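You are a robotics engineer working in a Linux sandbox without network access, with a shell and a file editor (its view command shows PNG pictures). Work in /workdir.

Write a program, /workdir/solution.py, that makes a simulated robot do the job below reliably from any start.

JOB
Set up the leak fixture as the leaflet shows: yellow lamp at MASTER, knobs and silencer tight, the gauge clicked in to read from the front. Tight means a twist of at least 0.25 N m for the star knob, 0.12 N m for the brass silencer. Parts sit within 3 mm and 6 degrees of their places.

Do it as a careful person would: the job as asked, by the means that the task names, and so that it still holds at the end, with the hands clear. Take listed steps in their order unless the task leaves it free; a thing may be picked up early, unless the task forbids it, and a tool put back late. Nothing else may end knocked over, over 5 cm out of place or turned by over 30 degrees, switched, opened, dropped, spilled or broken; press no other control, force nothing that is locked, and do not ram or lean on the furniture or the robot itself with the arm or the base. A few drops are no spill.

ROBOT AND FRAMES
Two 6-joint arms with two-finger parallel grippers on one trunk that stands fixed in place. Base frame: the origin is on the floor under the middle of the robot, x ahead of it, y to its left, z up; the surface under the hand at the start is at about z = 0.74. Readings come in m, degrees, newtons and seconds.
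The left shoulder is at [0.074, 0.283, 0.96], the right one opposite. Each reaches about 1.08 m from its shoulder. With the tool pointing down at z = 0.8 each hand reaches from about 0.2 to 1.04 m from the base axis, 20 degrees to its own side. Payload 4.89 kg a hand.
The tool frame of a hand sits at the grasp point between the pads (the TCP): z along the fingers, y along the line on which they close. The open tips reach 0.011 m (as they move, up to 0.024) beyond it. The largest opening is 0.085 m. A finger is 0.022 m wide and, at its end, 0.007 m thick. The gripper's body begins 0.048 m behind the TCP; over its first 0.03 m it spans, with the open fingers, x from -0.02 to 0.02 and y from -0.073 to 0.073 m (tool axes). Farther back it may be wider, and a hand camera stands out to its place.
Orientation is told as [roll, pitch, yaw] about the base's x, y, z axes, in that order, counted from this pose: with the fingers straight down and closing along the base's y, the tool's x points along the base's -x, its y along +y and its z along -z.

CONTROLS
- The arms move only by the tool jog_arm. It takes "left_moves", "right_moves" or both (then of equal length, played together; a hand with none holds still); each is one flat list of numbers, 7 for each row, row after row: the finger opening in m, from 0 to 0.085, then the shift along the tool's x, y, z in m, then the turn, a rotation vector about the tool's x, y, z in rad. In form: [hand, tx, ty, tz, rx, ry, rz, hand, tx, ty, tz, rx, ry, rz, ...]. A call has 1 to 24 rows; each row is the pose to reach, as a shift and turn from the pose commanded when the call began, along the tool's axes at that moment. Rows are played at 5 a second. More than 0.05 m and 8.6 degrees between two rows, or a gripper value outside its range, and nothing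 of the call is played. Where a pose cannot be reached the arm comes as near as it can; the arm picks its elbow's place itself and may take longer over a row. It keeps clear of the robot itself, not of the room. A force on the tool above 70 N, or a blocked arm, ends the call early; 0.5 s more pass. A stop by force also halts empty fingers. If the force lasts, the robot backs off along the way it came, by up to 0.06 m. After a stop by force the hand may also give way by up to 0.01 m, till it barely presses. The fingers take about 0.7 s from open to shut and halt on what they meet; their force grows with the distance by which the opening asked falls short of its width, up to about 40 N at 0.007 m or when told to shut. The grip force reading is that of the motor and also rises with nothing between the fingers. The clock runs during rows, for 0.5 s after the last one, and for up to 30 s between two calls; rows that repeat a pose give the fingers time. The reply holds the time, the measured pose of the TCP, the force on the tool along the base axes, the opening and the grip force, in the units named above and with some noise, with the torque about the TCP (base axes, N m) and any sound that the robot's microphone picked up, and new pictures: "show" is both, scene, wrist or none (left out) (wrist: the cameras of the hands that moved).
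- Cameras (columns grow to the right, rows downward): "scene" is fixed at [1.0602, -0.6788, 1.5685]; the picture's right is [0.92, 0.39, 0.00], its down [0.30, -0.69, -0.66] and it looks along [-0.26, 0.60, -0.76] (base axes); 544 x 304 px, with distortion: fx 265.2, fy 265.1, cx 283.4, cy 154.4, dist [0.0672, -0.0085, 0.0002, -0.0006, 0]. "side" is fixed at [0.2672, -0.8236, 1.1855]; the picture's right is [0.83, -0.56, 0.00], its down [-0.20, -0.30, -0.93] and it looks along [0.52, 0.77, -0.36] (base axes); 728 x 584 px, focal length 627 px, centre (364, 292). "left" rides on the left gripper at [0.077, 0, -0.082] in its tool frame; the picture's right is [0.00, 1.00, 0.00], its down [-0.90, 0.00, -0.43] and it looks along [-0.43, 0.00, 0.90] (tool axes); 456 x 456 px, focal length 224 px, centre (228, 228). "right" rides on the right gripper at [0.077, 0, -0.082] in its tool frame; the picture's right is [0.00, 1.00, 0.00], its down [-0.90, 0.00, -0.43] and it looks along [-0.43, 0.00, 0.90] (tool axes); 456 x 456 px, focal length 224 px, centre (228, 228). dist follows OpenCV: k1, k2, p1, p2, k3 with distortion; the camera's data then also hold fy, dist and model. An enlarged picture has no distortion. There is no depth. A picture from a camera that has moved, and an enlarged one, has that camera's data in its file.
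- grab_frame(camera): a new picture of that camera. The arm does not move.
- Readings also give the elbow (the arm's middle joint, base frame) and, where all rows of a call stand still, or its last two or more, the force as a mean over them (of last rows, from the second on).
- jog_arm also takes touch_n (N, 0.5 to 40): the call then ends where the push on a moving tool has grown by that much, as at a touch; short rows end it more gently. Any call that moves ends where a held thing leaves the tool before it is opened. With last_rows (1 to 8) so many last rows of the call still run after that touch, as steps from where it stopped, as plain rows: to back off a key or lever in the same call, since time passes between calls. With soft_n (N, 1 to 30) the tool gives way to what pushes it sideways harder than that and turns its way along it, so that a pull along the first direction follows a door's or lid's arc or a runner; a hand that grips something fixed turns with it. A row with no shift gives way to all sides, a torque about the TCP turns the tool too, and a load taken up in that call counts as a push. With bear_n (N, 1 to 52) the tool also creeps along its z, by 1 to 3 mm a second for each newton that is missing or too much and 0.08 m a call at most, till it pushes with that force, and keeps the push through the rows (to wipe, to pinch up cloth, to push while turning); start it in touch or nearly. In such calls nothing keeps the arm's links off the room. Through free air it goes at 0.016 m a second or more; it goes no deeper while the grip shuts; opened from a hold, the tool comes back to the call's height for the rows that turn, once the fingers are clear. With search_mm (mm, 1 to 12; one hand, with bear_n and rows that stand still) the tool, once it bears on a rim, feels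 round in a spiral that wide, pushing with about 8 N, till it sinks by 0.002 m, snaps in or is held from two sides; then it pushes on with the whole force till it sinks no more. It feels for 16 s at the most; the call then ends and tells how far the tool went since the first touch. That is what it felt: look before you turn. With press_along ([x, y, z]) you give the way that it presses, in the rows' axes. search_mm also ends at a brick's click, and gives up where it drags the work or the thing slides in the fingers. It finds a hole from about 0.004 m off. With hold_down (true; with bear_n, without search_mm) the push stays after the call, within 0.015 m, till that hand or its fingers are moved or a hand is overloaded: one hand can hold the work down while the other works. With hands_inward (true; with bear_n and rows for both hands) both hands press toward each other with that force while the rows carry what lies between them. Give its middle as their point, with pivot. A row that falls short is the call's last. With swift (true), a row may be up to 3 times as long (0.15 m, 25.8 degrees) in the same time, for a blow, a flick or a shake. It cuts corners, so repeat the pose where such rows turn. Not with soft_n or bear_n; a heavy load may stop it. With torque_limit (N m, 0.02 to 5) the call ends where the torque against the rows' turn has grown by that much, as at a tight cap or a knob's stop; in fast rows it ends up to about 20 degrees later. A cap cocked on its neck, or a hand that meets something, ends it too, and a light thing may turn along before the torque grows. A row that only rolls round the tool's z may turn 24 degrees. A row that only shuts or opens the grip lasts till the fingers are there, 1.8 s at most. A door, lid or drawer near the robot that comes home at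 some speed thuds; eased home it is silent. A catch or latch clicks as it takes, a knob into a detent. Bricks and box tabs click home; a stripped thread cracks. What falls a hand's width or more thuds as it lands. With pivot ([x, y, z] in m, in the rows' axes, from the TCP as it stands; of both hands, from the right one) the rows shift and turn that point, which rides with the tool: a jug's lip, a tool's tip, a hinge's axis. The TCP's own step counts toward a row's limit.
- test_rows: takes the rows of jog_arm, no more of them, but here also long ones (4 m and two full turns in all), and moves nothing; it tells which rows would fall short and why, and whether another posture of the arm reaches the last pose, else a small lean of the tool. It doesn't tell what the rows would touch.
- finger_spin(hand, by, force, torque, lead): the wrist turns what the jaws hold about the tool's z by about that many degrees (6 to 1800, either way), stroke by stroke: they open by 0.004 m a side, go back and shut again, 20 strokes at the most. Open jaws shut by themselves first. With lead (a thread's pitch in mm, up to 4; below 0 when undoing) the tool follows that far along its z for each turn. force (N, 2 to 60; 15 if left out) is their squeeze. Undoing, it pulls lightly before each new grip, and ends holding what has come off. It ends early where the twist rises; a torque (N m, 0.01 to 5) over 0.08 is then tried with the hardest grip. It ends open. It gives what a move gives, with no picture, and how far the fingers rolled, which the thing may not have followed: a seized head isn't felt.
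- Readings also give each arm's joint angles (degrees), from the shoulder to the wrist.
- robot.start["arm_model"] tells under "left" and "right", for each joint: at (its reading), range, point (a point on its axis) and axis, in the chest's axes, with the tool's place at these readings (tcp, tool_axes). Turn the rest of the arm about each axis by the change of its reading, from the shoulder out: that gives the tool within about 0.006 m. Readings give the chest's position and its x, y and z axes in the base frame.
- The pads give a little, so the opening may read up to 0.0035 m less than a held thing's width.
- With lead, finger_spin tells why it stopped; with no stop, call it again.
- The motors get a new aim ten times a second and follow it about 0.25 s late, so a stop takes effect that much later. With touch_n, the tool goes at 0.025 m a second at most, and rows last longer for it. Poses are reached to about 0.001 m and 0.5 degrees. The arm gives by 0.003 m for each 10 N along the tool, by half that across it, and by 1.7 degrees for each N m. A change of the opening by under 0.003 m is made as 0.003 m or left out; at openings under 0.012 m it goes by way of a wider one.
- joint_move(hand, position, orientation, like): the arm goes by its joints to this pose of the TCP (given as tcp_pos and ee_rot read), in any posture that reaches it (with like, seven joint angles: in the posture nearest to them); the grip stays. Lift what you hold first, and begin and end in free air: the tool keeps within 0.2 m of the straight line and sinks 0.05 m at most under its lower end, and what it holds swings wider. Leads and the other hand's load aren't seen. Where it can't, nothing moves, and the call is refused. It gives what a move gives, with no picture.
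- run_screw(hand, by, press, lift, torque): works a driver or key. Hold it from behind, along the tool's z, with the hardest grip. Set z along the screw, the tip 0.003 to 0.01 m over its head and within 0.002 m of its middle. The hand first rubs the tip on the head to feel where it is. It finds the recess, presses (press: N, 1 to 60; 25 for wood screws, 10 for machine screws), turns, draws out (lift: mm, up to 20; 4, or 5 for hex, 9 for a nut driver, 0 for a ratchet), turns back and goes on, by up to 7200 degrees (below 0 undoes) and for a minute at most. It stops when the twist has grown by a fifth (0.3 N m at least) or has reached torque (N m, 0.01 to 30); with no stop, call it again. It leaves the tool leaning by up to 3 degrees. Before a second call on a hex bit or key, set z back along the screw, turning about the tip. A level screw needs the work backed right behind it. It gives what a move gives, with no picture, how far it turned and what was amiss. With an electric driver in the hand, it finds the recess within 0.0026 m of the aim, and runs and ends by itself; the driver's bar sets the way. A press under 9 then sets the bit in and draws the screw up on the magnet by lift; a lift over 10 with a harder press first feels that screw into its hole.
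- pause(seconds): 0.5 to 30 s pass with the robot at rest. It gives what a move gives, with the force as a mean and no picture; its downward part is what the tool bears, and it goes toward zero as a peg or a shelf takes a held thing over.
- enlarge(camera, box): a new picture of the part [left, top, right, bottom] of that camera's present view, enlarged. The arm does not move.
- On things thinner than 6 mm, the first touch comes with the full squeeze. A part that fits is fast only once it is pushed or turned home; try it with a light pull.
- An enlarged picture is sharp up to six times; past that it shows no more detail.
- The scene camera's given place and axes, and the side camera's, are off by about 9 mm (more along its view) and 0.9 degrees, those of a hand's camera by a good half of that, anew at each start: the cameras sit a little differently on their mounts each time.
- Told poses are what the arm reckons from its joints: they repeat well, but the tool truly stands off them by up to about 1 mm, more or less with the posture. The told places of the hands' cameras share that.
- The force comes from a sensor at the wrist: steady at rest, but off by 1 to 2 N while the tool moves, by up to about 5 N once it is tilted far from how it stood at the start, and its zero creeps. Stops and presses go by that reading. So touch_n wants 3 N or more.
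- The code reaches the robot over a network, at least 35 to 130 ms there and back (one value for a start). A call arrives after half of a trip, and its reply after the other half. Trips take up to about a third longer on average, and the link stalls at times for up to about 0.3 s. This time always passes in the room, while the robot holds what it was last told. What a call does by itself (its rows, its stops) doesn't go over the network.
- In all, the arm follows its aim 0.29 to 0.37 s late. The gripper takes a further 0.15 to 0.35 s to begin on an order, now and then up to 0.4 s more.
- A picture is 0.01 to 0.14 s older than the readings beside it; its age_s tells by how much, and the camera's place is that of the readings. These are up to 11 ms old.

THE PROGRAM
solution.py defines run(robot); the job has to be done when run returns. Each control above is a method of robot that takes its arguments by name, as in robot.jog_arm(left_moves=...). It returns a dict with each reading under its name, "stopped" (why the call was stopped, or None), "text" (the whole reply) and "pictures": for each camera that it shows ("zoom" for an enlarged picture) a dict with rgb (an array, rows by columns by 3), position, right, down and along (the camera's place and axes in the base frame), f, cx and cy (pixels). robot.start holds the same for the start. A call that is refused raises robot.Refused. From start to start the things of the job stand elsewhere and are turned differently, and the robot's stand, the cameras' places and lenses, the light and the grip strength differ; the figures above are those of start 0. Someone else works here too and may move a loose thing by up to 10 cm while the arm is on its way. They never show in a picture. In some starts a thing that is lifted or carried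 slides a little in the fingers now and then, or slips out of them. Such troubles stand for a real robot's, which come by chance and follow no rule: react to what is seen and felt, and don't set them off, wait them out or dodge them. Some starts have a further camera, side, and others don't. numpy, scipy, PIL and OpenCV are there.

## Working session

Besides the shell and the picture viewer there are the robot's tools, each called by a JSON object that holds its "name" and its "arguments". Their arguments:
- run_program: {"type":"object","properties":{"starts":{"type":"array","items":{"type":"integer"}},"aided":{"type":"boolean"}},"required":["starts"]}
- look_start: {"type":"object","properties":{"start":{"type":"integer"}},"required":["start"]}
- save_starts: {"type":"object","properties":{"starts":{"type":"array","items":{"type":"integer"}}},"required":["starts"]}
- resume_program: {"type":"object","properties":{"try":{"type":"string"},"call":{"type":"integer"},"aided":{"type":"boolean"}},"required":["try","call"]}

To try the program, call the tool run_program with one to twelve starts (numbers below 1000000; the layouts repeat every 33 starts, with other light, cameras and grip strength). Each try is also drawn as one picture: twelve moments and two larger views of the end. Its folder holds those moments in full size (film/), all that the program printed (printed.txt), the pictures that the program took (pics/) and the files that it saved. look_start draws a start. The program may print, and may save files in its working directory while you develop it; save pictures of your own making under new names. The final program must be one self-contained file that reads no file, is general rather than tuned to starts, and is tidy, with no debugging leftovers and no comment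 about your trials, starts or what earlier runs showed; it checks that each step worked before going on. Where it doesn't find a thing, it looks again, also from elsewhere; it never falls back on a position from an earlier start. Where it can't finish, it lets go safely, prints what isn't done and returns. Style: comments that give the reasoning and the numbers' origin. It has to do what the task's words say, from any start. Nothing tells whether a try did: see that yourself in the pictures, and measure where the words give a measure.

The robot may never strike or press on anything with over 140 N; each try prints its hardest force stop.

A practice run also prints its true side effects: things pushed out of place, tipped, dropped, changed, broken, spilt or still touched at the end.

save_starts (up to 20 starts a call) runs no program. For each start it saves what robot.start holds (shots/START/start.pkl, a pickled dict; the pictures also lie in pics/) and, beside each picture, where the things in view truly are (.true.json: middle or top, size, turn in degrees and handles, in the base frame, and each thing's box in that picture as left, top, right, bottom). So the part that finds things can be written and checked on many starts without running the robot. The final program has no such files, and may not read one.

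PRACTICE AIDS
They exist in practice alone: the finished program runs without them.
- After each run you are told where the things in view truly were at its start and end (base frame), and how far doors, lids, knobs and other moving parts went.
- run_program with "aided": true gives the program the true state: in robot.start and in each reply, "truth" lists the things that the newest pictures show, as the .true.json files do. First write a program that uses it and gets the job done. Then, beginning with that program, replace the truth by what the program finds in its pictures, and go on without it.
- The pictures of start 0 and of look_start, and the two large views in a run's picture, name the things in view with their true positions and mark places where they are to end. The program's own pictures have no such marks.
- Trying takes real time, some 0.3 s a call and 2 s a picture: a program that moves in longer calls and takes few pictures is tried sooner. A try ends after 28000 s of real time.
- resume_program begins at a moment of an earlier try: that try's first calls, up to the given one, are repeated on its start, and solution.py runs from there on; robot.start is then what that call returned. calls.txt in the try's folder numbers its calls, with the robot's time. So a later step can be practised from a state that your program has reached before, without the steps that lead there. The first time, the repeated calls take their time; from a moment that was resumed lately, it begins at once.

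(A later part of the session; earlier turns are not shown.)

```bash
cd /workdir; dev/mk; md5sum solution.py; grep -n "ATTEMPTS" solution.py; tail -40 solution.py
```

```text
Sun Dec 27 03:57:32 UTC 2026
7a11227ae96c2102a4e8d5b01edb067d  solution.py
1175:ATTEMPTS = 10  # at each step
1671:        for attempt in range(ATTEMPTS):
            extra = f"| truth-believed {np.round((t['centre'] - m) * 1000, 1)} yaw {t['yaw']} tilt {t['tilt']}"
            if v is not None:
                d = {k: x for k, x in vars(v).items() if k not in ('arm', 'layers')}; d['rgb'] = np.uint8(d['rgb'])
                pickle.dump(dict(what=a[0], name=part.name, view=d, side=v.arm.side, pose=part.pose, truth=t, t=CLOCK[0]), open('fit%04d.pkl' % CALLS[0], 'wb'))
    if a[0] == 'examine':
        L = sys._getframe(1).f_locals; m = Thing(a[1], L['pose']).middle()
        c = [t for t in TRUTH[0] or [] if t['name'] == NAMES[a[1]]]
        t = min(c, key=lambda t: np.linalg.norm(t['centre'] - m)) if c else None
        if t: extra = f"| truth-believed {np.round((t['centre'] - m) * 1000, 1)} yaw {t['yaw']} tilt {t['tilt']}"
        ds = [{k: (np.uint8(x) if k == 'rgb' else x) for k, x in vars(v).items() if k not in ('arm', 'layers')} for v in L['views']]
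        pickle.dump(dict(name=a[1], views=ds, side=L['arm'].side, mount=L['arm'].mount, spots=L['spots'], pose=L['pose'], truth=t), open('exam%04d.pkl' % CALLS[0], 'wb'))
    print(f'[{CLOCK[0]}]', *map(f, a), extra)
class Counted:
    def __init__(s, robot): s.r = robot; s.start = robot.start; s.Refused = robot.Refused
    def __getattr__(s, n):
        def call(**k):
            CALLS[0] += 1
            r = getattr(s.r, n)(**k)
            if n in ('enlarge', 'grab_frame'): TRUTH[0] = r.get('truth')
            return r
        return call
_run, _fit = run, Job.fit
def fit(self, name, place):
    if not hasattr(self, 'n'): self.n = 0
    pickle.dump(dict(n=self.n, calls=CALLS[0], arms=[(a.mount, a.plate, a.grip) for a in self.arms], things=[(t.name, t.pose, t.loose) for t in self.bench.things],
                     bench={k: v for k, v in vars(self.bench).items() if k != 'things'}), open(f'state{self.n}.pkl', 'wb'))
    print('STATE', self.n, 'call', CALLS[0]); self.n += 1
    return _fit(self, name, place)
Job.fit = fit
RESUME = None
def restore(self):
    S = pickle.load(open('/workdir/runs/%s/state%d.pkl' % RESUME, 'rb'))
    self.n, CALLS[0] = S['n'], S['calls']
    for a, x in zip(self.arms, S['arms']): a.mount, a.plate, a.grip = x
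    self.bench = Bench.__new__(Bench); vars(self.bench).update(S['bench']); self.bench.things = []
    for n, p, l in S['things']: self.bench.things.append(Thing(n, p)); self.bench.things[-1].loose = l
    if RESUME[0] < '038': self.bench.slope_leaflet(self.arms[0].plate)
def run(robot):
    if RESUME: Job.survey = restore; del STEPS[:RESUME[1]]
    _run(Counted(robot))
```

```bash
cd /workdir; diff runs/047_start23/solution.py solution.py; dev/mkfinal /tmp/final_v2.py; diff /tmp/final_v1.py /tmp/final_v2.py
```

```text
684c684
<         self.open = (1 - widened(1 - top, 0.03)) & (1 - bulky) & (np.hypot(MAP_X - 0.06, abs(MAP_Y) - 0.42) < 1.06)
---
>         self.open = (1 - widened(1 - top, 0.03)) & (1 - bulky) & (np.hypot(MAP_X - 0.06, abs(MAP_Y) - 0.42) < 1.12)
966,968c966,969
<     # A tilted hand reaches farther. Its pads (22 mm wide) are set off towards their low corner, where they
<     # cover more of the part. The soft ring goes oval between the pads, so that corner pinches its wall.
<     tilts = {'ring': (30, -30, 40, -40), 'bar': (0, 15, -15, 25, -25, -35, -45)}
---
>     # A tilted hand reaches farther; past 45 degrees its camera has to be on top to clear the bench.
>     # Its pads (22 mm wide) are set off towards their low corner, where they cover more of the part.
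>     # The soft ring goes oval between the pads, so that corner pinches its wall.
>     tilts = {'ring': (30, -30, 40, -40, -50), 'bar': (0, 15, -15, 25, -25, -35, -45)}
970c971
<     for tilt in tilts.get(name, (0, 10, -10, 20, -20, 30, -30, -40)):
---
>     for tilt in tilts.get(name, (0, 10, -10, 20, -20, 30, -30, 38, -40, 45, -48, -56)):
1097c1098,1099
<     stirs = sorted(ways, key=lambda way: abs(np.linalg.norm(way) - 0.05) + 0.2 * way[0] + rubbing(way))
---
>     stirs = [way for way in ways if way[0] < MM]  # never towards the back, where the hands reach least
>     stirs.sort(key=lambda way: abs(np.linalg.norm(way) - 0.05) + 0.2 * way[0] + rubbing(way))
1774d1775
< def _fit(self, name, place): raise Trouble('survey only')
1693 /tmp/final_v2.py
98bce4b0b8fcfba262e1d568c57c956d  /tmp/final_v2.py
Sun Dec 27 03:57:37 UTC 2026
682c682
<         self.open = (1 - widened(1 - top, 0.03)) & (1 - bulky) & (np.hypot(MAP_X - 0.06, abs(MAP_Y) - 0.42) < 1.06)
---
>         self.open = (1 - widened(1 - top, 0.03)) & (1 - bulky) & (np.hypot(MAP_X - 0.06, abs(MAP_Y) - 0.42) < 1.12)
964,966c964,967
<     # A tilted hand reaches farther. Its pads (22 mm wide) are set off towards their low corner, where they
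<     # cover more of the part. The soft ring goes oval between the pads, so that corner pinches its wall.
<     tilts = {'ring': (30, -30, 40, -40), 'bar': (0, 15, -15, 25, -25, -35, -45)}
---
>     # A tilted hand reaches farther; past 45 degrees its camera has to be on top to clear the bench.
>     # Its pads (22 mm wide) are set off towards their low corner, where they cover more of the part.
>     # The soft ring goes oval between the pads, so that corner pinches its wall.
>     tilts = {'ring': (30, -30, 40, -40, -50), 'bar': (0, 15, -15, 25, -25, -35, -45)}
968c969
<     for tilt in tilts.get(name, (0, 10, -10, 20, -20, 30, -30, -40)):
---
>     for tilt in tilts.get(name, (0, 10, -10, 20, -20, 30, -30, 38, -40, 45, -48, -56)):
1095c1096,1097
<     stirs = sorted(ways, key=lambda way: abs(np.linalg.norm(way) - 0.05) + 0.2 * way[0] + rubbing(way))
---
>     stirs = [way for way in ways if way[0] < MM]  # never towards the back, where the hands reach least
>     stirs.sort(key=lambda way: abs(np.linalg.norm(way) - 0.05) + 0.2 * way[0] + rubbing(way))
```

{"name": "run_program", "arguments": {"starts": [23], "aided": true}}

```text
start 23: the program ran to its end; ended at 1082 s after 555 calls; force stops 0; side effects: none; picture: runs/048_start23/film.png
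truly, at the start (base frame, m): nylon nest middle [0.56, 0.19, 0.755], turned 102.0 degrees; seal ring middle [0.649, -0.234, 0.754], turned -62.0 degrees; master marker lamp middle [0.783, -0.07, 0.753], turned 31.0 degrees; test bell middle [1.105, 0.259, 0.758], turned -50.0 degrees; nylon nest middle [0.698, 0.396, 0.755], turned 137.0 degrees; seal ring middle [0.691, -0.314, 0.754], turned -62.0 degrees; marker lamp middle [0.789, 0.046, 0.753], turned 78.0 degrees; test bell middle [0.739, 0.261, 0.758], turned -13.0 degrees; clamp bar middle [0.675, -0.052, 0.747], turned 69.0 degrees; star knob middle [0.819, -0.325, 0.752], turned 2.0 degrees; star knob middle [0.915, -0.454, 0.752], turned 1.0 degrees; pressure gauge middle [0.784, 0.413, 0.761], turned 126.0 degrees; brass silencer middle [0.86, 0.222, 0.773], turned -94.0 degrees; seal rest middle [0.67, -0.274, 0.746], turned -62.0 degrees
truly, at the end (base frame, m): nylon nest middle [0.89, -0.095, 0.77], turned 107.0 degrees; seal ring middle [0.89, -0.005, 0.776], turned -33.0 degrees; master marker lamp middle [0.891, -0.005, 0.787], turned 43.0 degrees; test bell middle [0.889, -0.094, 0.797], turned -67.0 degrees; nylon nest middle [0.89, -0.005, 0.77], turned 77.0 degrees; seal ring middle [0.89, -0.095, 0.776], turned -54.0 degrees; marker lamp middle [0.89, -0.094, 0.787], turned 90.0 degrees; test bell middle [0.891, -0.005, 0.797], turned -49.0 degrees; clamp bar middle [0.89, -0.05, 0.822], turned 90.0 degrees; star knob middle [0.89, 0.062, 0.841], turned -171.0 degrees; star knob middle [0.89, -0.162, 0.841], turned 169.0 degrees; pressure gauge middle [0.89, 0.125, 0.791], turned -89.0 degrees; brass silencer middle [0.89, -0.225, 0.787], turned -32.0 degrees; seal rest middle [0.67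, -0.274, 0.746], turned -62.0 degrees; fittings holder middle [0.863, 0.258, 0.75], turned -94.0 degrees
he c heard=None
[888.1] above its depth 8.29 
[890.7] above its depth 2.19 
[890.7] above its depth 2.19 
   [892.6] left p=[890.1 125.1 813.5] w=41.6 gf=36.2 F=[-0.18  4.44 14.69] M=[ 0.22  0.32 -0.02] stop= heard=snap
[899.9] check gauge [ 0.7  1.4 -0.4] [ 0.5 -0.2  1. ] 0.91 0 1.34 | truth-believed [ 0.1 -0.5  0.1] yaw -89.0 tilt 0
[899.9] ===== silencer -175 
STATE 12 call 459
[915.1] inspect silencer [0.86  0.222 0.754] [0.8604 0.2213 0.754 ] 26.12 0.00 1.00 | truth-believed [ 0. -0.  0.] yaw -94.0 tilt 0
[915.1] leg 11.66 right 32.12 38.00 False 
[919.5] hover silencer [-0.3 -0.1  0. ] -0.15 0.81 0.90 | truth-believed [-0.4  0.7  0. ] yaw -94.0 tilt 0
[941.6] in hand silencer [ 0.8  1.1 -0.9] 1.17 0.93 1.28 | truth-believed [ 0.3  0.6 -0.1] yaw -30.0 tilt 0
[943.9] in hand silencer [-0.2 -0.4  0.2] 0.52 0.95 0.33 | truth-believed [-0.7 -0.7  0.1] yaw -29.0 tilt 1
   [947.0] right p=[ 890.8 -235.5  806.2] w=21.2 gf=36.1 F=[0.7 0.3 1.4] M=[-0.08 -0.04 -0.04] stop=stopped in row 5 (right hand): the force on the tool changed by as much as was asked; the  heard=None
[947.0] above its depth 0.55 
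[947.0] above its depth 0.55 
   [951.3] right p=[ 881.2 -231.2  805.7] w=21.2 gf=35.7 F=[-0.7  1.  -1.1] M=[-0.19 -0.08 -0.24] stop=stopped in row 5 (right hand): the force on the tool changed by as much as was asked; the  heard=None
[951.3] pull True 0.00 
[955.8] turning right 10.00 132 84 
[969.6] stroke 976.80 83.85 -0.03 None 
[976.2] stroke 892.95 84.38 -0.02 None 
[983.5] stroke 808.48 84.08 -0.01 None 
[990.8] stroke 724.40 84.31 -0.02 None 
[997.4] stroke 640.49 83.98 -0.03 None 
[1004.3] stroke 556.51 83.99 -0.04 None 
[1010.9] stroke 472.44 84.15 -0.02 None 
[1017.8] stroke 388.19 84.03 -0.04 None 
[1024.4] stroke 304.17 84.18 -0.01 None 
[1031.3] stroke 219.99 83.89 -0.01 None 
[1040.0] stroke 136.00 83.84 -0.03 None 
[1048.8] stroke 51.94 83.89 0.13 None 
   [1055.1] right p=[ 890.5 -225.9  801.9] w=21.2 gf=35.1 F=[ 0.7 -0.6  0.1] M=[ 0.11  0.1  -0.16] stop=stopped in row 2 (right hand): the torque grew by the amount asked; the commanded pose is  heard=None
[1055.1] stroke -31.96 2.51 -0.16 stopped in row 2 (right hand): the torque grew by the amount 
[1059.7] creep 4.49 0.22 
[1061.0] creep 7.31 0.29 
[1062.3] creep 10.51 0.33 
[1063.6] creep 13.31 0.28 
[1064.9] creep 16.63 0.22 
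[1066.2] creep 19.61 0.19 
[1071.6] check silencer [ 0.7  0.1 -0.8] [-0.2 -0.1 28.3] 0.86 0 0.88 | truth-believed [-0.1 -0.1  0.1] yaw -32.0 tilt 0
The fixture is set up.
```

```bash
cd /workdir; dev/odd runs/048_start23; grep -n "bell" runs/048_start23/printed.txt | cut -c1-200
```

```text
#### runs/048_start23
[30.0] plate left [ 0.8904 -0.0495  0.7619] 0.15 [-2.3 -1.5 -6.  -7.7  1.8 -1.4] 1.29 0.82
[59.5] plate right [ 0.8901 -0.0499  0.7619] 0.01 [ 2.3 -0.9 -3.7 -0.4  3.6 -9.3] 1.34 0.81
[131.1] hover nest [-0.7  1.3  0. ] -0.00 1.00 0.00 | truth-believed [ 94.5 -25.7   0.2] yaw 102.0 tilt 0
nest: it is not where it was seen
[136.7] moved nest [0.5605 0.1897 0.74  ] [0.652 0.164 0.74 ] 0.00 1.04
[189.0] holds 0.00 5.00
ring: the fingers did not close on it
[479.6] in hand bar [ 1.1  1.1 -1. ] 0.85 0.90 1.95 | truth-believed [ 0.3  2.1 -0.4] yaw 90.0 tilt 1
   [489.8] right p=[889.8 -53.5 842.7] w=27.9 gf=36.3 F=[-0.95 -1.25  2.53] M=[0.01 0.01 0.  ] stop=stopped in row 4 (right hand): it sank and bears again, or is held from two sides; the com heard=Non
[538.4] turning left 10.00 54 156
[654.0] creep 38.24 0.17
[655.4] creep 41.15 0.25
[656.7] creep 44.05 0.31
[658.0] creep 46.95 0.16
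[659.3] creep 50.07 0.36
[660.6] creep 52.85 0.34
[661.9] creep 55.64 0.38
[663.2] creep 58.67 0.50
[664.6] creep 61.45 0.51
[665.9] creep 64.54 0.54
[719.0] turning right 0.00 90 168
[824.8] creep 85.71 0.29
[826.1] creep 88.41 -0.06
[828.3] creep 91.61 -0.05
[829.6] creep 94.61 0.09
[830.9] creep 97.41 0.18
[832.2] creep 100.31 0.31
[833.6] creep 103.21 0.17
[834.9] creep 105.91 0.36
[836.2] creep 109.01 0.38
[837.5] creep 111.81 0.69
[838.8] creep 114.51 0.52
[840.1] creep 117.61 0.64
[841.4] creep 120.51 0.64
[955.8] turning right 10.00 132 84
[1059.7] creep 4.49 0.22
[1061.0] creep 7.31 0.29
[1062.3] creep 10.51 0.33
[1063.6] creep 13.31 0.28
[1064.9] creep 16.63 0.22
[1066.2] creep 19.61 0.19
The fixture is set up.
4:[63.9] found bell [0.74  0.262 0.74 ] 1.03 
5:[63.9] found bell [1.108 0.26  0.74 ] 0.96 
94:[364.7] ===== bell 45 
96:[376.3] inspect bell [0.74  0.262 0.74 ] [0.7392 0.2613 0.74  ] -0.00 0.00 0.85 | truth-believed [-1. -1.  0.] yaw -13.0 tilt 0
98:[379.8] hover bell [0.1 0.1 0. ] -0.00 1.00 0.91 | truth-believed [-0.2 -0.3  0. ] yaw -13.0 tilt 0
99:[396.6] in hand bell [ 0.6 -0.7 -0.4] 0.49 1.00 0.58 | truth-believed [0.4 0.2 0.4] yaw -49.0 tilt 0
103:[408.6] check bell [ 1.1 -0.3 -0.8] [ 0.3 -0.4 -0. ] 0.95 0 0.73 | truth-believed [ 0.7 -0.5  0.1] yaw -49.0 tilt 0
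104:[408.6] ===== bell -45 
106:[413.2] inspect bell [1.108 0.26  0.74 ] [1.1056 0.2598 0.74  ] -0.00 0.00 0.97 | truth-believed [-3. -1.  0.] yaw -50.0 tilt 0
108:[416.6] hover bell [ 1.2 -0.2  0. ] -0.00 1.00 1.00 | truth-believed [-0.6 -0.8  0. ] yaw -50.0 tilt 0
109:[433.8] in hand bell [0.2 0.1 0.5] 0.39 0.49 0.74 | truth-believed [-2.1 -0.1 -0.4] yaw -67.0 tilt 1
113:[446.1] check bell [ 0.1  0.7 -0.6] [-0.  -0.1  0. ] 0.96 0 0.91 | truth-believed [-1.5  0.5  0.1] yaw -67.0 tilt 0
```

View /workdir/runs/048_start23/film.png

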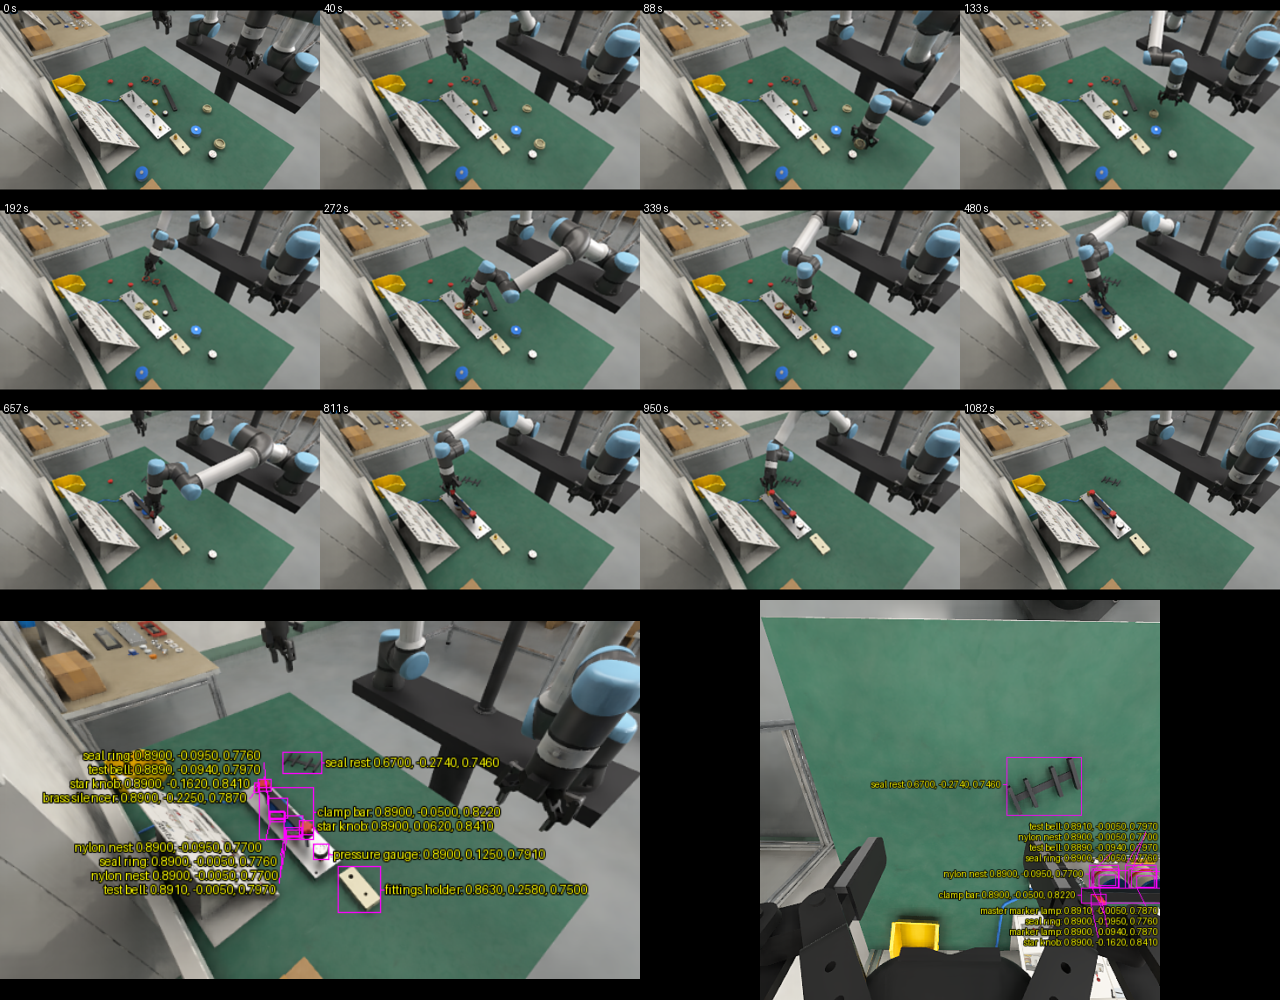

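```bash
cd /workdir; ls -ld --time-style=full-iso runs/04[4-8]_* ; for r in runs/04[5-8]_*; do echo $r; ls -l --time-style=full-iso $r/solution.py $r/printed.txt | awk '{print $6,$7,$9}'; ls $r/pics | wc -l; done; nproc; uptime; df -h /workdir | tail -1; free -g; ps aux --sort=-%cpu | head -5
```

```text
drwxr-xr-x 4 agent agent 4096 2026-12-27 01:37:38.509196043 +0000 runs/044_start33
drwxr-xr-x 4 agent agent 4096 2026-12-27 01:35:32.349190721 +0000 runs/044_start35
drwxr-xr-x 4 agent agent 4096 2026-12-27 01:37:09.153194804 +0000 runs/044_start36
drwxr-xr-x 4 agent agent 4096 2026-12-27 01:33:29.525185541 +0000 runs/044_start37
drwxr-xr-x 4 agent agent 4096 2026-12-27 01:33:29.477185539 +0000 runs/044_start49
drwxr-xr-x 4 agent agent 4096 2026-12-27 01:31:43.565181072 +0000 runs/044_start67
drwxr-xr-x 4 agent agent 4096 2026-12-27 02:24:00.017313362 +0000 runs/045_start66
drwxr-xr-x 4 agent agent 4096 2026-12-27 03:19:19.009453351 +0000 runs/046_start20
drwxr-xr-x 4 agent agent 4096 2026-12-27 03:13:29.241438599 +0000 runs/046_start21
drwxr-xr-x 4 agent agent 4096 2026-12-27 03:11:31.685433641 +0000 runs/046_start22
drwxr-xr-x 4 agent agent 4096 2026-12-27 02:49:14.133377225 +0000 runs/046_start23
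drwxr-xr-x 4 agent agent 4096 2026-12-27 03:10:41.317431516 +0000 runs/046_start24
drwxr-xr-x 4 agent agent 4096 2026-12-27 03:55:11.585544144 +0000 runs/047_start23
drwxr-xr-x 4 agent agent 4096 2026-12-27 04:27:56.157627006 +0000 runs/048_start23
runs/045_start66
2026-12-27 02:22:03.997308468 runs/045_start66/printed.txt
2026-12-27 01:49:04.423487163 runs/045_start66/solution.py
258
runs/046_start20
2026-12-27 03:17:00.409447506 runs/046_start20/printed.txt
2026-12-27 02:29:05.230439442 runs/046_start20/solution.py
228
runs/046_start21
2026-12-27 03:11:31.625433638 runs/046_start21/printed.txt
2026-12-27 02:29:01.773975470 runs/046_start21/solution.py
212
runs/046_start22
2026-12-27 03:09:29.873428503 runs/046_start22/printed.txt
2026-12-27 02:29:03.738260455 runs/046_start22/solution.py
198
runs/046_start23
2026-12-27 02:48:05.933374348 runs/046_start23/printed.txt
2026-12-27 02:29:02.651571948 runs/046_start23/solution.py
164
runs/046_start24
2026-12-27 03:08:45.489426631 runs/046_start24/printed.txt
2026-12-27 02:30:27.080731726 runs/046_start24/solution.py
196
runs/047_start23
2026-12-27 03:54:48.641543176 runs/047_start23/printed.txt
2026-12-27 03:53:03.474851563 runs/047_start23/solution.py
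40
runs/048_start23
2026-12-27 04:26:37.788559031 runs/048_start23/printed.txt
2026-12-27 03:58:25.674836868 runs/048_start23/solution.py
196
2
 04:28:26 up 18:48,  0 users,  load average: 0.00, 0.00, 0.00
/dev/vda        252G  6.9G   75G   9% /
               total        used        free      shared  buff/cache   available
Mem:               3           0           3           0           0           3
Swap:              0           0           0
USER       PID %CPU %MEM    VSZ   RSS TTY      STAT START   TIME COMMAND
root         1  0.3  0.3  65940 13972 ?        S<Ll Dec26   3:50 /process_api --firecracker-init --addr 0.0.0.0:2024 --max-ws-buffer-size 32768 --block-local-connections --log-vsock-port 5002 --control-vsock-port 5001 --listen-vsock-port 2024 --tcp-readiness-only --auth-required
root     11253  0.2  0.0      0     0 ?        I    03:51   0:04 [kdamond.0]
root     10533  0.0  0.0      0     0 ?        I    01:35   0:01 [kworker/0:2-events]
```

```bash
cd /workdir; sed -n 1,420p /tmp/final_v2.py
```

```text
"""Sets up the leak fixture in the leaflet's order: nests, seal rings, lamps, bells, clamp bar, star knobs,
gauge and silencer.

Only the hands' cameras are used. A survey finds the plate and the parts by their colours; close-ups then
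measure each part by fitting its known shape to the picture's edges, before it is gripped, while it is held
and once it is in place. A part that has been moved or has fallen is looked for anew.
Lengths are in metres unless marked as mm, angles in degrees, and poses in the base frame.
"""

from collections import namedtuple
from copy import copy
from functools import cache
from itertools import combinations, product

import cv2
import numpy as np
from scipy.optimize import least_squares
from scipy.spatial.transform import Rotation

MM = 0.001
BENCH = 0.74
UP = np.array([0.0, 0.0, 1.0])


# ---------------------------------------------------------------- poses (4 x 4 matrices)

def shift(x=0.0, y=0.0, z=0.0):
    pose = np.eye(4)
    pose[:3, 3] = x, y, z
    return pose


def turn(axis, degrees):
    i, j = {'x': (1, 2), 'y': (2, 0), 'z': (0, 1)}[axis]
    pose = np.eye(4)
    pose[i, i] = pose[j, j] = np.cos(np.radians(degrees))
    pose[j, i] = np.sin(np.radians(degrees))
    pose[i, j] = -pose[j, i]
    return pose


def twist(vector):
    """Pose from a shift and a rotation vector."""
    pose = shift(*vector[:3])
    pose[:3, :3] = cv2.Rodrigues(np.array(vector[3:6], float))[0]
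    return pose


def untwist(pose):
    return np.r_[pose[:3, 3], Rotation.from_matrix(pose[:3, :3]).as_rotvec()]


def apply(pose, points):
    return np.asarray(points) @ pose[:3, :3].T + pose[:3, 3]


def unit(vector):
    return vector / np.linalg.norm(vector)


def wrap(degrees, period=360):
    return (degrees + period / 2) % period - period / 2


def yaw_of(pose):
    """Heading read off the y axis, which stays level when a hand tilts."""
    return np.degrees(np.arctan2(-pose[0, 1], pose[1, 1]))


def lean_of(pose):
    return np.degrees(np.arccos(np.clip(pose[2, 2], -1, 1)))


def raised(pose, height):
    return shift(z=height) @ pose


def hand_pose(point, yaw, tilt=0.0):
    """Fingers down, turned by yaw, then tilted about their closing line to point ahead."""
    return shift(*point) @ turn('z', yaw) @ turn('y', 180 - tilt)


inv = np.linalg.inv


class Trouble(Exception):
    """A step did not work as planned."""


# ---------------------------------------------------------------- the arms

WIDE = 0.085
CAMERA = shift(0.0766, 0, -0.0818) @ turn('y', -25.44) @ turn('z', 90)


def tip_depth(opening):
    """How far the finger tips reach beyond the TCP (measured by touching the bench)."""
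    return np.interp(opening / MM, [0, 6, 20, 37, 48, 58, 70, 85],
                     [23.9, 24.2, 24.1, 22.8, 21.2, 19.2, 16.2, 11.0]) * MM


class Arm:
    # Link lengths from robot.start['arm_model']: upper arm and forearm together, the sideways
    # offset of the wrist, and the two wrist links.
    LINKS, OFFSET, WRIST, TOOL = 0.817, 0.134, 0.100, 0.242
    STRETCH = 0.811  # leaves the elbow bent by 14 degrees, where the arm still tracks well
    ROLL = 168       # the last joint ends at 175 degrees

    def __init__(self, robot, side):
        self.robot, self.side = robot, side
        self.sign = 1 if side == 'left' else -1
        self.base = np.array([0.06, 0.42 * self.sign, 0.96])
        self.home = hand_pose((0.6, 0.45 * self.sign, 1.04), 0)
        self.plate = None  # the plate's pose as this arm reckons it
        self.heard = ''
        self.mount = np.eye(4)  # how the camera truly sits against its told place
        self.lens = robot.start['pictures'].get(side) or robot.grab_frame(camera=side)['pictures'][side]
        self.read(robot.start)
        self.grip = min(WIDE, self.width)

    def call(self, control, **arguments):
        try:
            return getattr(self.robot, control)(**arguments)
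        except self.robot.Refused as refusal:
            raise Trouble(f'{control} was refused: {refusal}') from refusal

    def read(self, reply):
        self.heard += reply.get('heard') or ''
        self.pose = shift(*reply[self.side + '_tcp_pos'])
        roll, pitch, yaw = reply[self.side + '_ee_rot']
        self.pose = self.pose @ turn('z', yaw) @ turn('y', pitch) @ turn('x', roll) @ turn('y', 180)
        self.width = reply[self.side + '_width']
        self.force = np.array(reply.get(self.side + '_mean force', reply[self.side + '_contact_force']))
        self.moment = np.array(reply[self.side + '_moment'])
        return reply['stopped']

    def posture(self, pose):
        """Distance from shoulder to wrist, and the last joint's angle, for one or many poses."""
        along = pose[..., :3, 2]
        wrist = pose[..., :3, 3] - self.TOOL * along - self.base
        radius = np.maximum(np.hypot(wrist[..., 0], wrist[..., 1]), self.OFFSET)
        heading = np.arctan2(wrist[..., 1], wrist[..., 0]) + self.sign * np.arcsin(self.OFFSET / radius)
        across = np.stack([-np.sin(heading), np.cos(heading), 0 * heading], -1)
        ahead = np.cross(along, across)
        ahead /= np.linalg.norm(ahead, axis=-1, keepdims=True)
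        wrist = wrist - self.WRIST * ahead + self.sign * self.OFFSET * across
        roll = np.arctan2(-(ahead * pose[..., :3, 1]).sum(-1), -(ahead * pose[..., :3, 0]).sum(-1))
        return np.linalg.norm(wrist, axis=-1), np.degrees(roll)

    def reaches(self, pose, margin=0.0):
        stretch, roll = self.posture(pose)
        return (stretch < self.STRETCH - margin) & (np.abs(roll) < self.ROLL)

    def within_reach(self, pose):
        """The pose, drawn towards the shoulder as far as the arm's length asks."""
        for _ in range(4):
            excess = self.posture(pose)[0] - self.STRETCH
            if excess <= 0:
                break
            inward = (self.base - pose[:3, 3]) * [1, 1, 0]
            pose = shift(*inward * excess / np.linalg.norm(inward)) @ pose
        return pose

    def line(self, start, goal, step):
        """Poses from start to goal, turning the way round that the last joint allows."""
        swing = wrap(yaw_of(goal) - yaw_of(start))
        roll = self.posture(goal)[1] - self.posture(start)[1]
        swing += 360 * round((roll - swing) / 360)
        first, last = turn('z', -yaw_of(start)) @ start, turn('z', -yaw_of(goal)) @ goal
        first[:3, 3] = last[:3, 3] = 0
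        tilt = untwist(inv(first) @ last)
        way = goal[:3, 3] - start[:3, 3]
        angle = np.hypot(swing, np.degrees(np.linalg.norm(tilt)))
        count = int(max(np.linalg.norm(way) / step, angle / 7.5)) + 1
        return [shift(*start[:3, 3] + way * t) @ turn('z', yaw_of(start) + swing * t) @ first @ twist(tilt * t)
                for t in np.arange(1, count + 1) / count]

    def play(self, poses, origin=None, **options):
        """Runs the poses as rows. Returns why the arm stopped early, or None.

        Rows count from the pose last commanded. That is the measured one while the hand is free or has just
        been stopped; of a hand that is held off its aim it has to be given as the origin."""
        origin = self.pose if origin is None else origin
        if not options.get('swift'):  # the hand may stand a little off the first row's start
            poses = self.line(origin, poses[0], 0.048)[:-1] + poses
        for at in range(0, len(poses), 23):
            chunk = poses[at:at + 23]
            rows = [float(v) for pose in chunk for v in (self.grip, *untwist(inv(origin) @ pose))]
            stopped = self.read(self.call('jog_arm', **{self.side + '_moves': rows}, **options))
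            if stopped:
                return stopped
            origin = chunk[-1]
        return None

    def move(self, *goals, step=0.035, rest=1, **options):
        poses, start = [], self.pose
        for goal in goals:
            poses += self.line(start, goal, step)
            start = goal
        return self.play([self.within_reach(pose) for pose in poses + [start] * rest], **options)

    def settle(self, goal):
        """Trims away the millimetre by which a long move may miss."""
        for _ in range(2):
            error = untwist(inv(self.pose) @ goal)
            if np.linalg.norm(error[:3]) < 0.3 * MM and np.linalg.norm(error[3:]) < 0.005:
                break
            self.move(goal, rest=2)

        self.grip = float(np.clip(opening, 0, WIDE))
        return self.play([self.pose] * 2)

    def holds(self, width):
        """Whether the shut fingers have a thing this wide between them; the pads give by up to 3.5 mm."""
        return max(width - 4.5 * MM, MM) < self.width < width + 2.5 * MM

    def touch(self, goal, force=5.0, step=0.004):
        """Creeps to the goal; tells whether something was met on the way."""
        return bool(self.move(goal, step=step, touch_n=force))

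    def bear(self, force, rows=4, way=(0, 0, 0), **options):
        """Presses straight down with this force while going the way, then takes back what the arm has given
        (0.3 mm a newton)."""
        free = self.force[2]
        self.play([shift(*step) @ self.pose for step in np.linspace(0, way, rows)],
                  bear_n=force, press_along=[float(v) for v in -self.pose[2, :3]], **options)
        self.play([raised(self.pose, 0.3 * MM * max(self.force[2] - free - 2, 0))] * 2)

    def picture(self):
        return View(self.call('grab_frame', camera=self.side)['pictures'][self.side], self)

    def close_up(self, point, radius):
        """An enlarged picture of the ball of this radius round the point."""
        lens = self.lens
        size = lens['rgb'].shape[0]
        x, y, z = apply(inv(self.pose @ CAMERA @ self.mount), point)
        half = np.clip(lens['f'] * radius * np.linalg.norm([x, y, z]) / z ** 2, size / 12, size / 2)
        u, v = np.clip([lens['cx'] + lens['f'] * x / z, lens['cy'] + lens['f'] * y / z], half, size - half)
        box = [int(u - half), int(v - half), int(u - half) + int(2 * half), int(v - half) + int(2 * half)]
        return View(self.call('enlarge', camera=self.side, box=box)['pictures']['zoom'], self)


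# ---------------------------------------------------------------- seeing: shapes fitted to edges

# Mixes of red, green and blue in which a thing is brighter than what lies round it, with the power to
# which the values are raised first. Blur widens bright things, and 1.45 puts their edges back where they
# belong; a power near 0 compares colours by their ratios, so that shade and shadows drop out.
CHANNELS = {'light': (.33, .34, .33, 1.45), 'dark': (-.33, -.34, -.33, 1.45), 'metal': (1, -1, 0, 1.45),
            'brass': (1, 0, -1, 1.45), 'pale': (0, 0, 1, 1), 'grey': (1, 0, 0, 1), 'warm': (1, 0, -1, .2),
            'red': (1, -1, 0, .5), 'blue': (-.5, -.5, 1, .2), 'black': (.8, -1, 0, .1),
            'hollow': (-1, 0, 0, 1), 'green': (0, 1, 0, 1)}
BENCH_COLOUR = np.array([0.61, 1, 0.82])

# The bench map: square cells over all that the hands can reach.
CELL, MAP_CORNER, MAP_SIZE = 2 * MM, np.array([0.38, -0.72]), (430, 720)
WHOLE_MAP = np.s_[0:MAP_SIZE[0], 0:MAP_SIZE[1]]
MAP_X, MAP_Y = MAP_CORNER[:, None, None] + CELL * np.indices(MAP_SIZE)


def cell_place(row, column):
    return MAP_CORNER + CELL * np.array([row, column])


def cells(points):
    index = np.rint((np.asarray(points)[..., :2] - MAP_CORNER) / CELL).astype(int)
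    return tuple(np.clip(index[..., k], 0, MAP_SIZE[k] - 1) for k in (0, 1))


def disc(radius, z, x=0.0, y=0.0, corners=36):
    angle = np.arange(corners) * 2 * np.pi / corners
    return np.stack([x + radius * np.cos(angle), y + radius * np.sin(angle), z + 0 * angle], 1) * MM


def turned(*profile, **where):
    """A convex turned body from (radius, height) pairs in mm."""
    return np.concatenate([disc(radius, z, **where) for radius, z in profile])


def box(xs, ys, zs):
    return np.array([(x, y, z) for x in xs for y in ys for z in zs], float) * MM


def hand_blocks(opening):
    """The gripper as convex blocks in the tool frame, measured on side views of it."""
    half, tip = opening / 2 / MM, tip_depth(opening) / MM
    blocks = [box((-20, 20), (-42, 42), (-115, -72)), box((-15, 15), (-24, 24), (-72, -48)),
              box((-55, 40), (-38, 38), (-250, -92)), box((60, 101), (-22, 22), (-128, -90))]
    for side in (-1, 1):
        def block(width, ys, zs):
            return box((-width / 2, width / 2), [side * y for y in ys], zs)
        blocks += [block(22, (half, half + 7), (tip - 38, tip)),
                   block(16, (half + 7, half + 14), (tip - 42, tip - 6)),
                   np.r_[block(28, (half, half + 18), [tip - 39]), block(36, (half, half + 33), [tip - 47]),
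                         block(40, (8, 66 + half / 6), [-85])]]
    return blocks


class View:
    """One picture of a hand's camera, with the hand's state when it was taken."""

    def __init__(self, picture, arm):
        self.arm, self.hand, self.opening = arm, arm.pose, arm.width
        self.rgb = picture['rgb'].astype(np.float32)
        self.focal = np.array([picture['f'], picture.get('fy', picture['f'])])
        self.centre = np.array([picture['cx'], picture['cy']])
        self.told = shift(*picture['position'])
        axes = np.array([picture['right'], picture['down'], picture['along']]).T
        self.told[:3, :3] = Rotation.from_matrix(axes).as_matrix()
        self.zoom = picture['f'] / 224
        self.layers = {}

    def camera(self):
        return self.told @ self.arm.mount

    def pixels(self, points):
        """Where points given in the camera's frame appear."""
        xy = points[..., :2] / np.maximum(points[..., 2:], 0.005)
        return self.centre + self.focal * xy

    def project(self, points):
        return self.pixels(apply(inv(self.camera()), points))

    def from_above(self, image, height, area):
        """The image redrawn on the cells of the bench map, as if all it shows lay at this height."""
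        to_camera = inv(self.camera()) @ shift(*cell_place(area[0].start, area[1].start), height)
        lens = np.array([[self.focal[0], 0, self.centre[0] - 0.5], [0, self.focal[1], self.centre[1] - 0.5], [0, 0, 1]])
        warp = lens @ (to_camera[:3, [1, 0, 3]] * [CELL, CELL, 1])
        rows, columns = (np.arange(part.stop - part.start) for part in area)
        ahead = warp[2, 0] * columns + warp[2, 1] * rows[:, None] + warp[2, 2] > 0.02
        flat = cv2.warpPerspective(image, warp, ahead.shape[::-1], flags=cv2.INTER_LINEAR | cv2.WARP_INVERSE_MAP)
        return flat * ahead

    def colour(self, name):
        """Mask of the unhidden pixels of one colour; the green bench sets white balance and exposure."""
        if 'colours' not in self.layers:
            red, green, blue = self.rgb.transpose(2, 0, 1)
            bench = (green > 1.25 * red) & (green > 1.05 * blue) & (green > 40)
            gain = BENCH_COLOUR / (np.median(self.rgb[bench], 0) if bench.mean() > 0.02 else 125 * BENCH_COLOUR)
            hue, depth, light = cv2.cvtColor(np.float32(self.rgb * gain), cv2.COLOR_RGB2HSV).transpose(2, 0, 1)
            bench = (abs(hue - 152) < 30) & (depth > 0.22) & (light > 0.2)
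            self.layers['colours'] = {
                'any': light >= 0, 'bench': bench,
                'blue': (abs(hue - 220) < 25) & (depth > 0.45),
                'red': (abs(wrap(hue - 3)) < 22) & (depth > 0.35),
                'gold': (abs(hue - 46) < 19) & (depth > 0.42) & (light > 0.3),
                'pale': ~bench & (depth < 0.42) & (light > 0.95),
                'beige': (abs(hue - 52) < 25) & (abs(depth - 0.3) < 0.15) & (light > 0.6),
                'dark': ~bench & (depth < 0.4) & (light < 0.6),
                'black': ~bench & ((depth < 0.3) & (light < 0.95) | (light < 0.3))}
        return np.float32(self.layers['colours'][name]) * self.unhidden()

    def layer(self, channel):
        if channel not in self.layers:
            *mix, power = CHANNELS[channel]
            light = 128 / power * ((self.rgb + 8) / 128) ** power
            self.layers[channel] = cv2.GaussianBlur(light @ np.float32(mix), (0, 0), 0.7)
        return self.layers[channel]

    def unhidden(self):
        """Mask of the pixels that the hand itself does not cover."""
        if 'hand' not in self.layers:
            mask = np.ones(self.rgb.shape[:2], np.uint8)
            for block in hand_blocks(self.opening)[:2] + hand_blocks(self.opening)[4:]:
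                corners = np.clip(self.project(apply(self.hand, block)), -2e4, 2e4)
                cv2.fillConvexPoly(mask, cv2.convexHull(np.int32(corners)), 0)
            self.layers['hand'] = cv2.erode(mask, np.ones((2 * int(3 * self.zoom) + 1,) * 2, np.uint8))
        return self.layers['hand']

    def shows(self, pixels):
        return sample(self.unhidden(), pixels, cv2.INTER_NEAREST, cv2.BORDER_CONSTANT) > 0


def sample(image, pixels, how=cv2.INTER_LINEAR, border=cv2.BORDER_REPLICATE):
    """The image's values at these places (a pixel's middle lies at its index plus a half)."""
    shape = pixels.shape[:-1]
    grid = np.float32(np.clip(pixels, -3e4, 3e4) - 0.5).reshape(shape[0], -1, 2)
    return cv2.remap(image, grid, None, how, borderMode=border).reshape(shape + image.shape[2:])


def outline(view, pose, shape):
    """Points along the outline that a shape would show: (channel, points, outward normals).

    A shape is a list of (channel, convex pieces); the pieces of one entry make one patch of colour.
    A flat piece faces up, or down if it lies below 0."""
    to_camera = inv(view.camera()) @ pose
    for channel, pieces in shape:
        hulls = []
        for piece in pieces:
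            piece = piece[apply(to_camera, piece)[:, 2] > 0.03]
            if len(piece) < 3 or np.ptp(piece[:, 2]) == 0 and (inv(to_camera)[2, 3] < piece[0, 2]) != (piece[0, 2] < 0):
                continue  # not in front of the camera, or a flat face seen from behind
            pixels = view.pixels(apply(to_camera, piece))
            order = cv2.convexHull(np.float32(pixels), returnPoints=False)[:, 0]
            side = np.roll(pixels[order], -1, 0) - pixels[order]
            length = np.linalg.norm(side, axis=1) + 1e-9
            hulls.append((piece[order], pixels[order], side[:, ::-1] * [1, -1] / length[:, None], length))
        for corners, pixels, normals, length in hulls:
            if length.sum() > 20000:
                continue
            run = np.r_[0, np.cumsum(length)]
            at = np.interp(np.arange(0.5, run[-1], 1.5 * view.zoom ** 0.8 + 0.5), run, np.arange(len(run)))
            index, part = at.astype(int), (at % 1)[:, None]
            points = corners[index] * (1 - part) + np.roll(corners, -1, 0)[index] * part
            seen = view.pixels(apply(to_camera, points))
            keep = view.shows(seen) if len(seen) else np.zeros(0, bool)
            for _, others, facing, _ in hulls:
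                if others is not pixels:
                    keep &= ((seen @ facing.T) - (others * facing).sum(1)).max(1) > 0.5
            if keep.any():
                yield channel, points[keep], normals[index][keep]


def find_edges(layer, pixels, normals, reach):
    """Where along each normal the layer falls most steeply, and how steeply."""
    offsets = np.arange(-reach - 1, reach + 1.01, 0.5)
    lines = pixels[:, None] + offsets[:, None] * normals[:, None]
    beside = normals[:, None, ::-1] * [0.8, -0.8]
    profile = sum(sample(layer, lines + k * beside, cv2.INTER_CUBIC) for k in (-1, 0, 1)) / 3
    fall = profile[:, :-2] - profile[:, 2:]
```

```bash
cd /workdir; dev/mkfinal; awk 'length>120' solution.py | wc -l; cp solution.py /tmp/final_v2.py; cp -r dev /tmp/dev_backup_0430
```

```text
1693 ../solution.py
98bce4b0b8fcfba262e1d568c57c956d  ../solution.py
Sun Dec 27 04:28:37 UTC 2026
0
```

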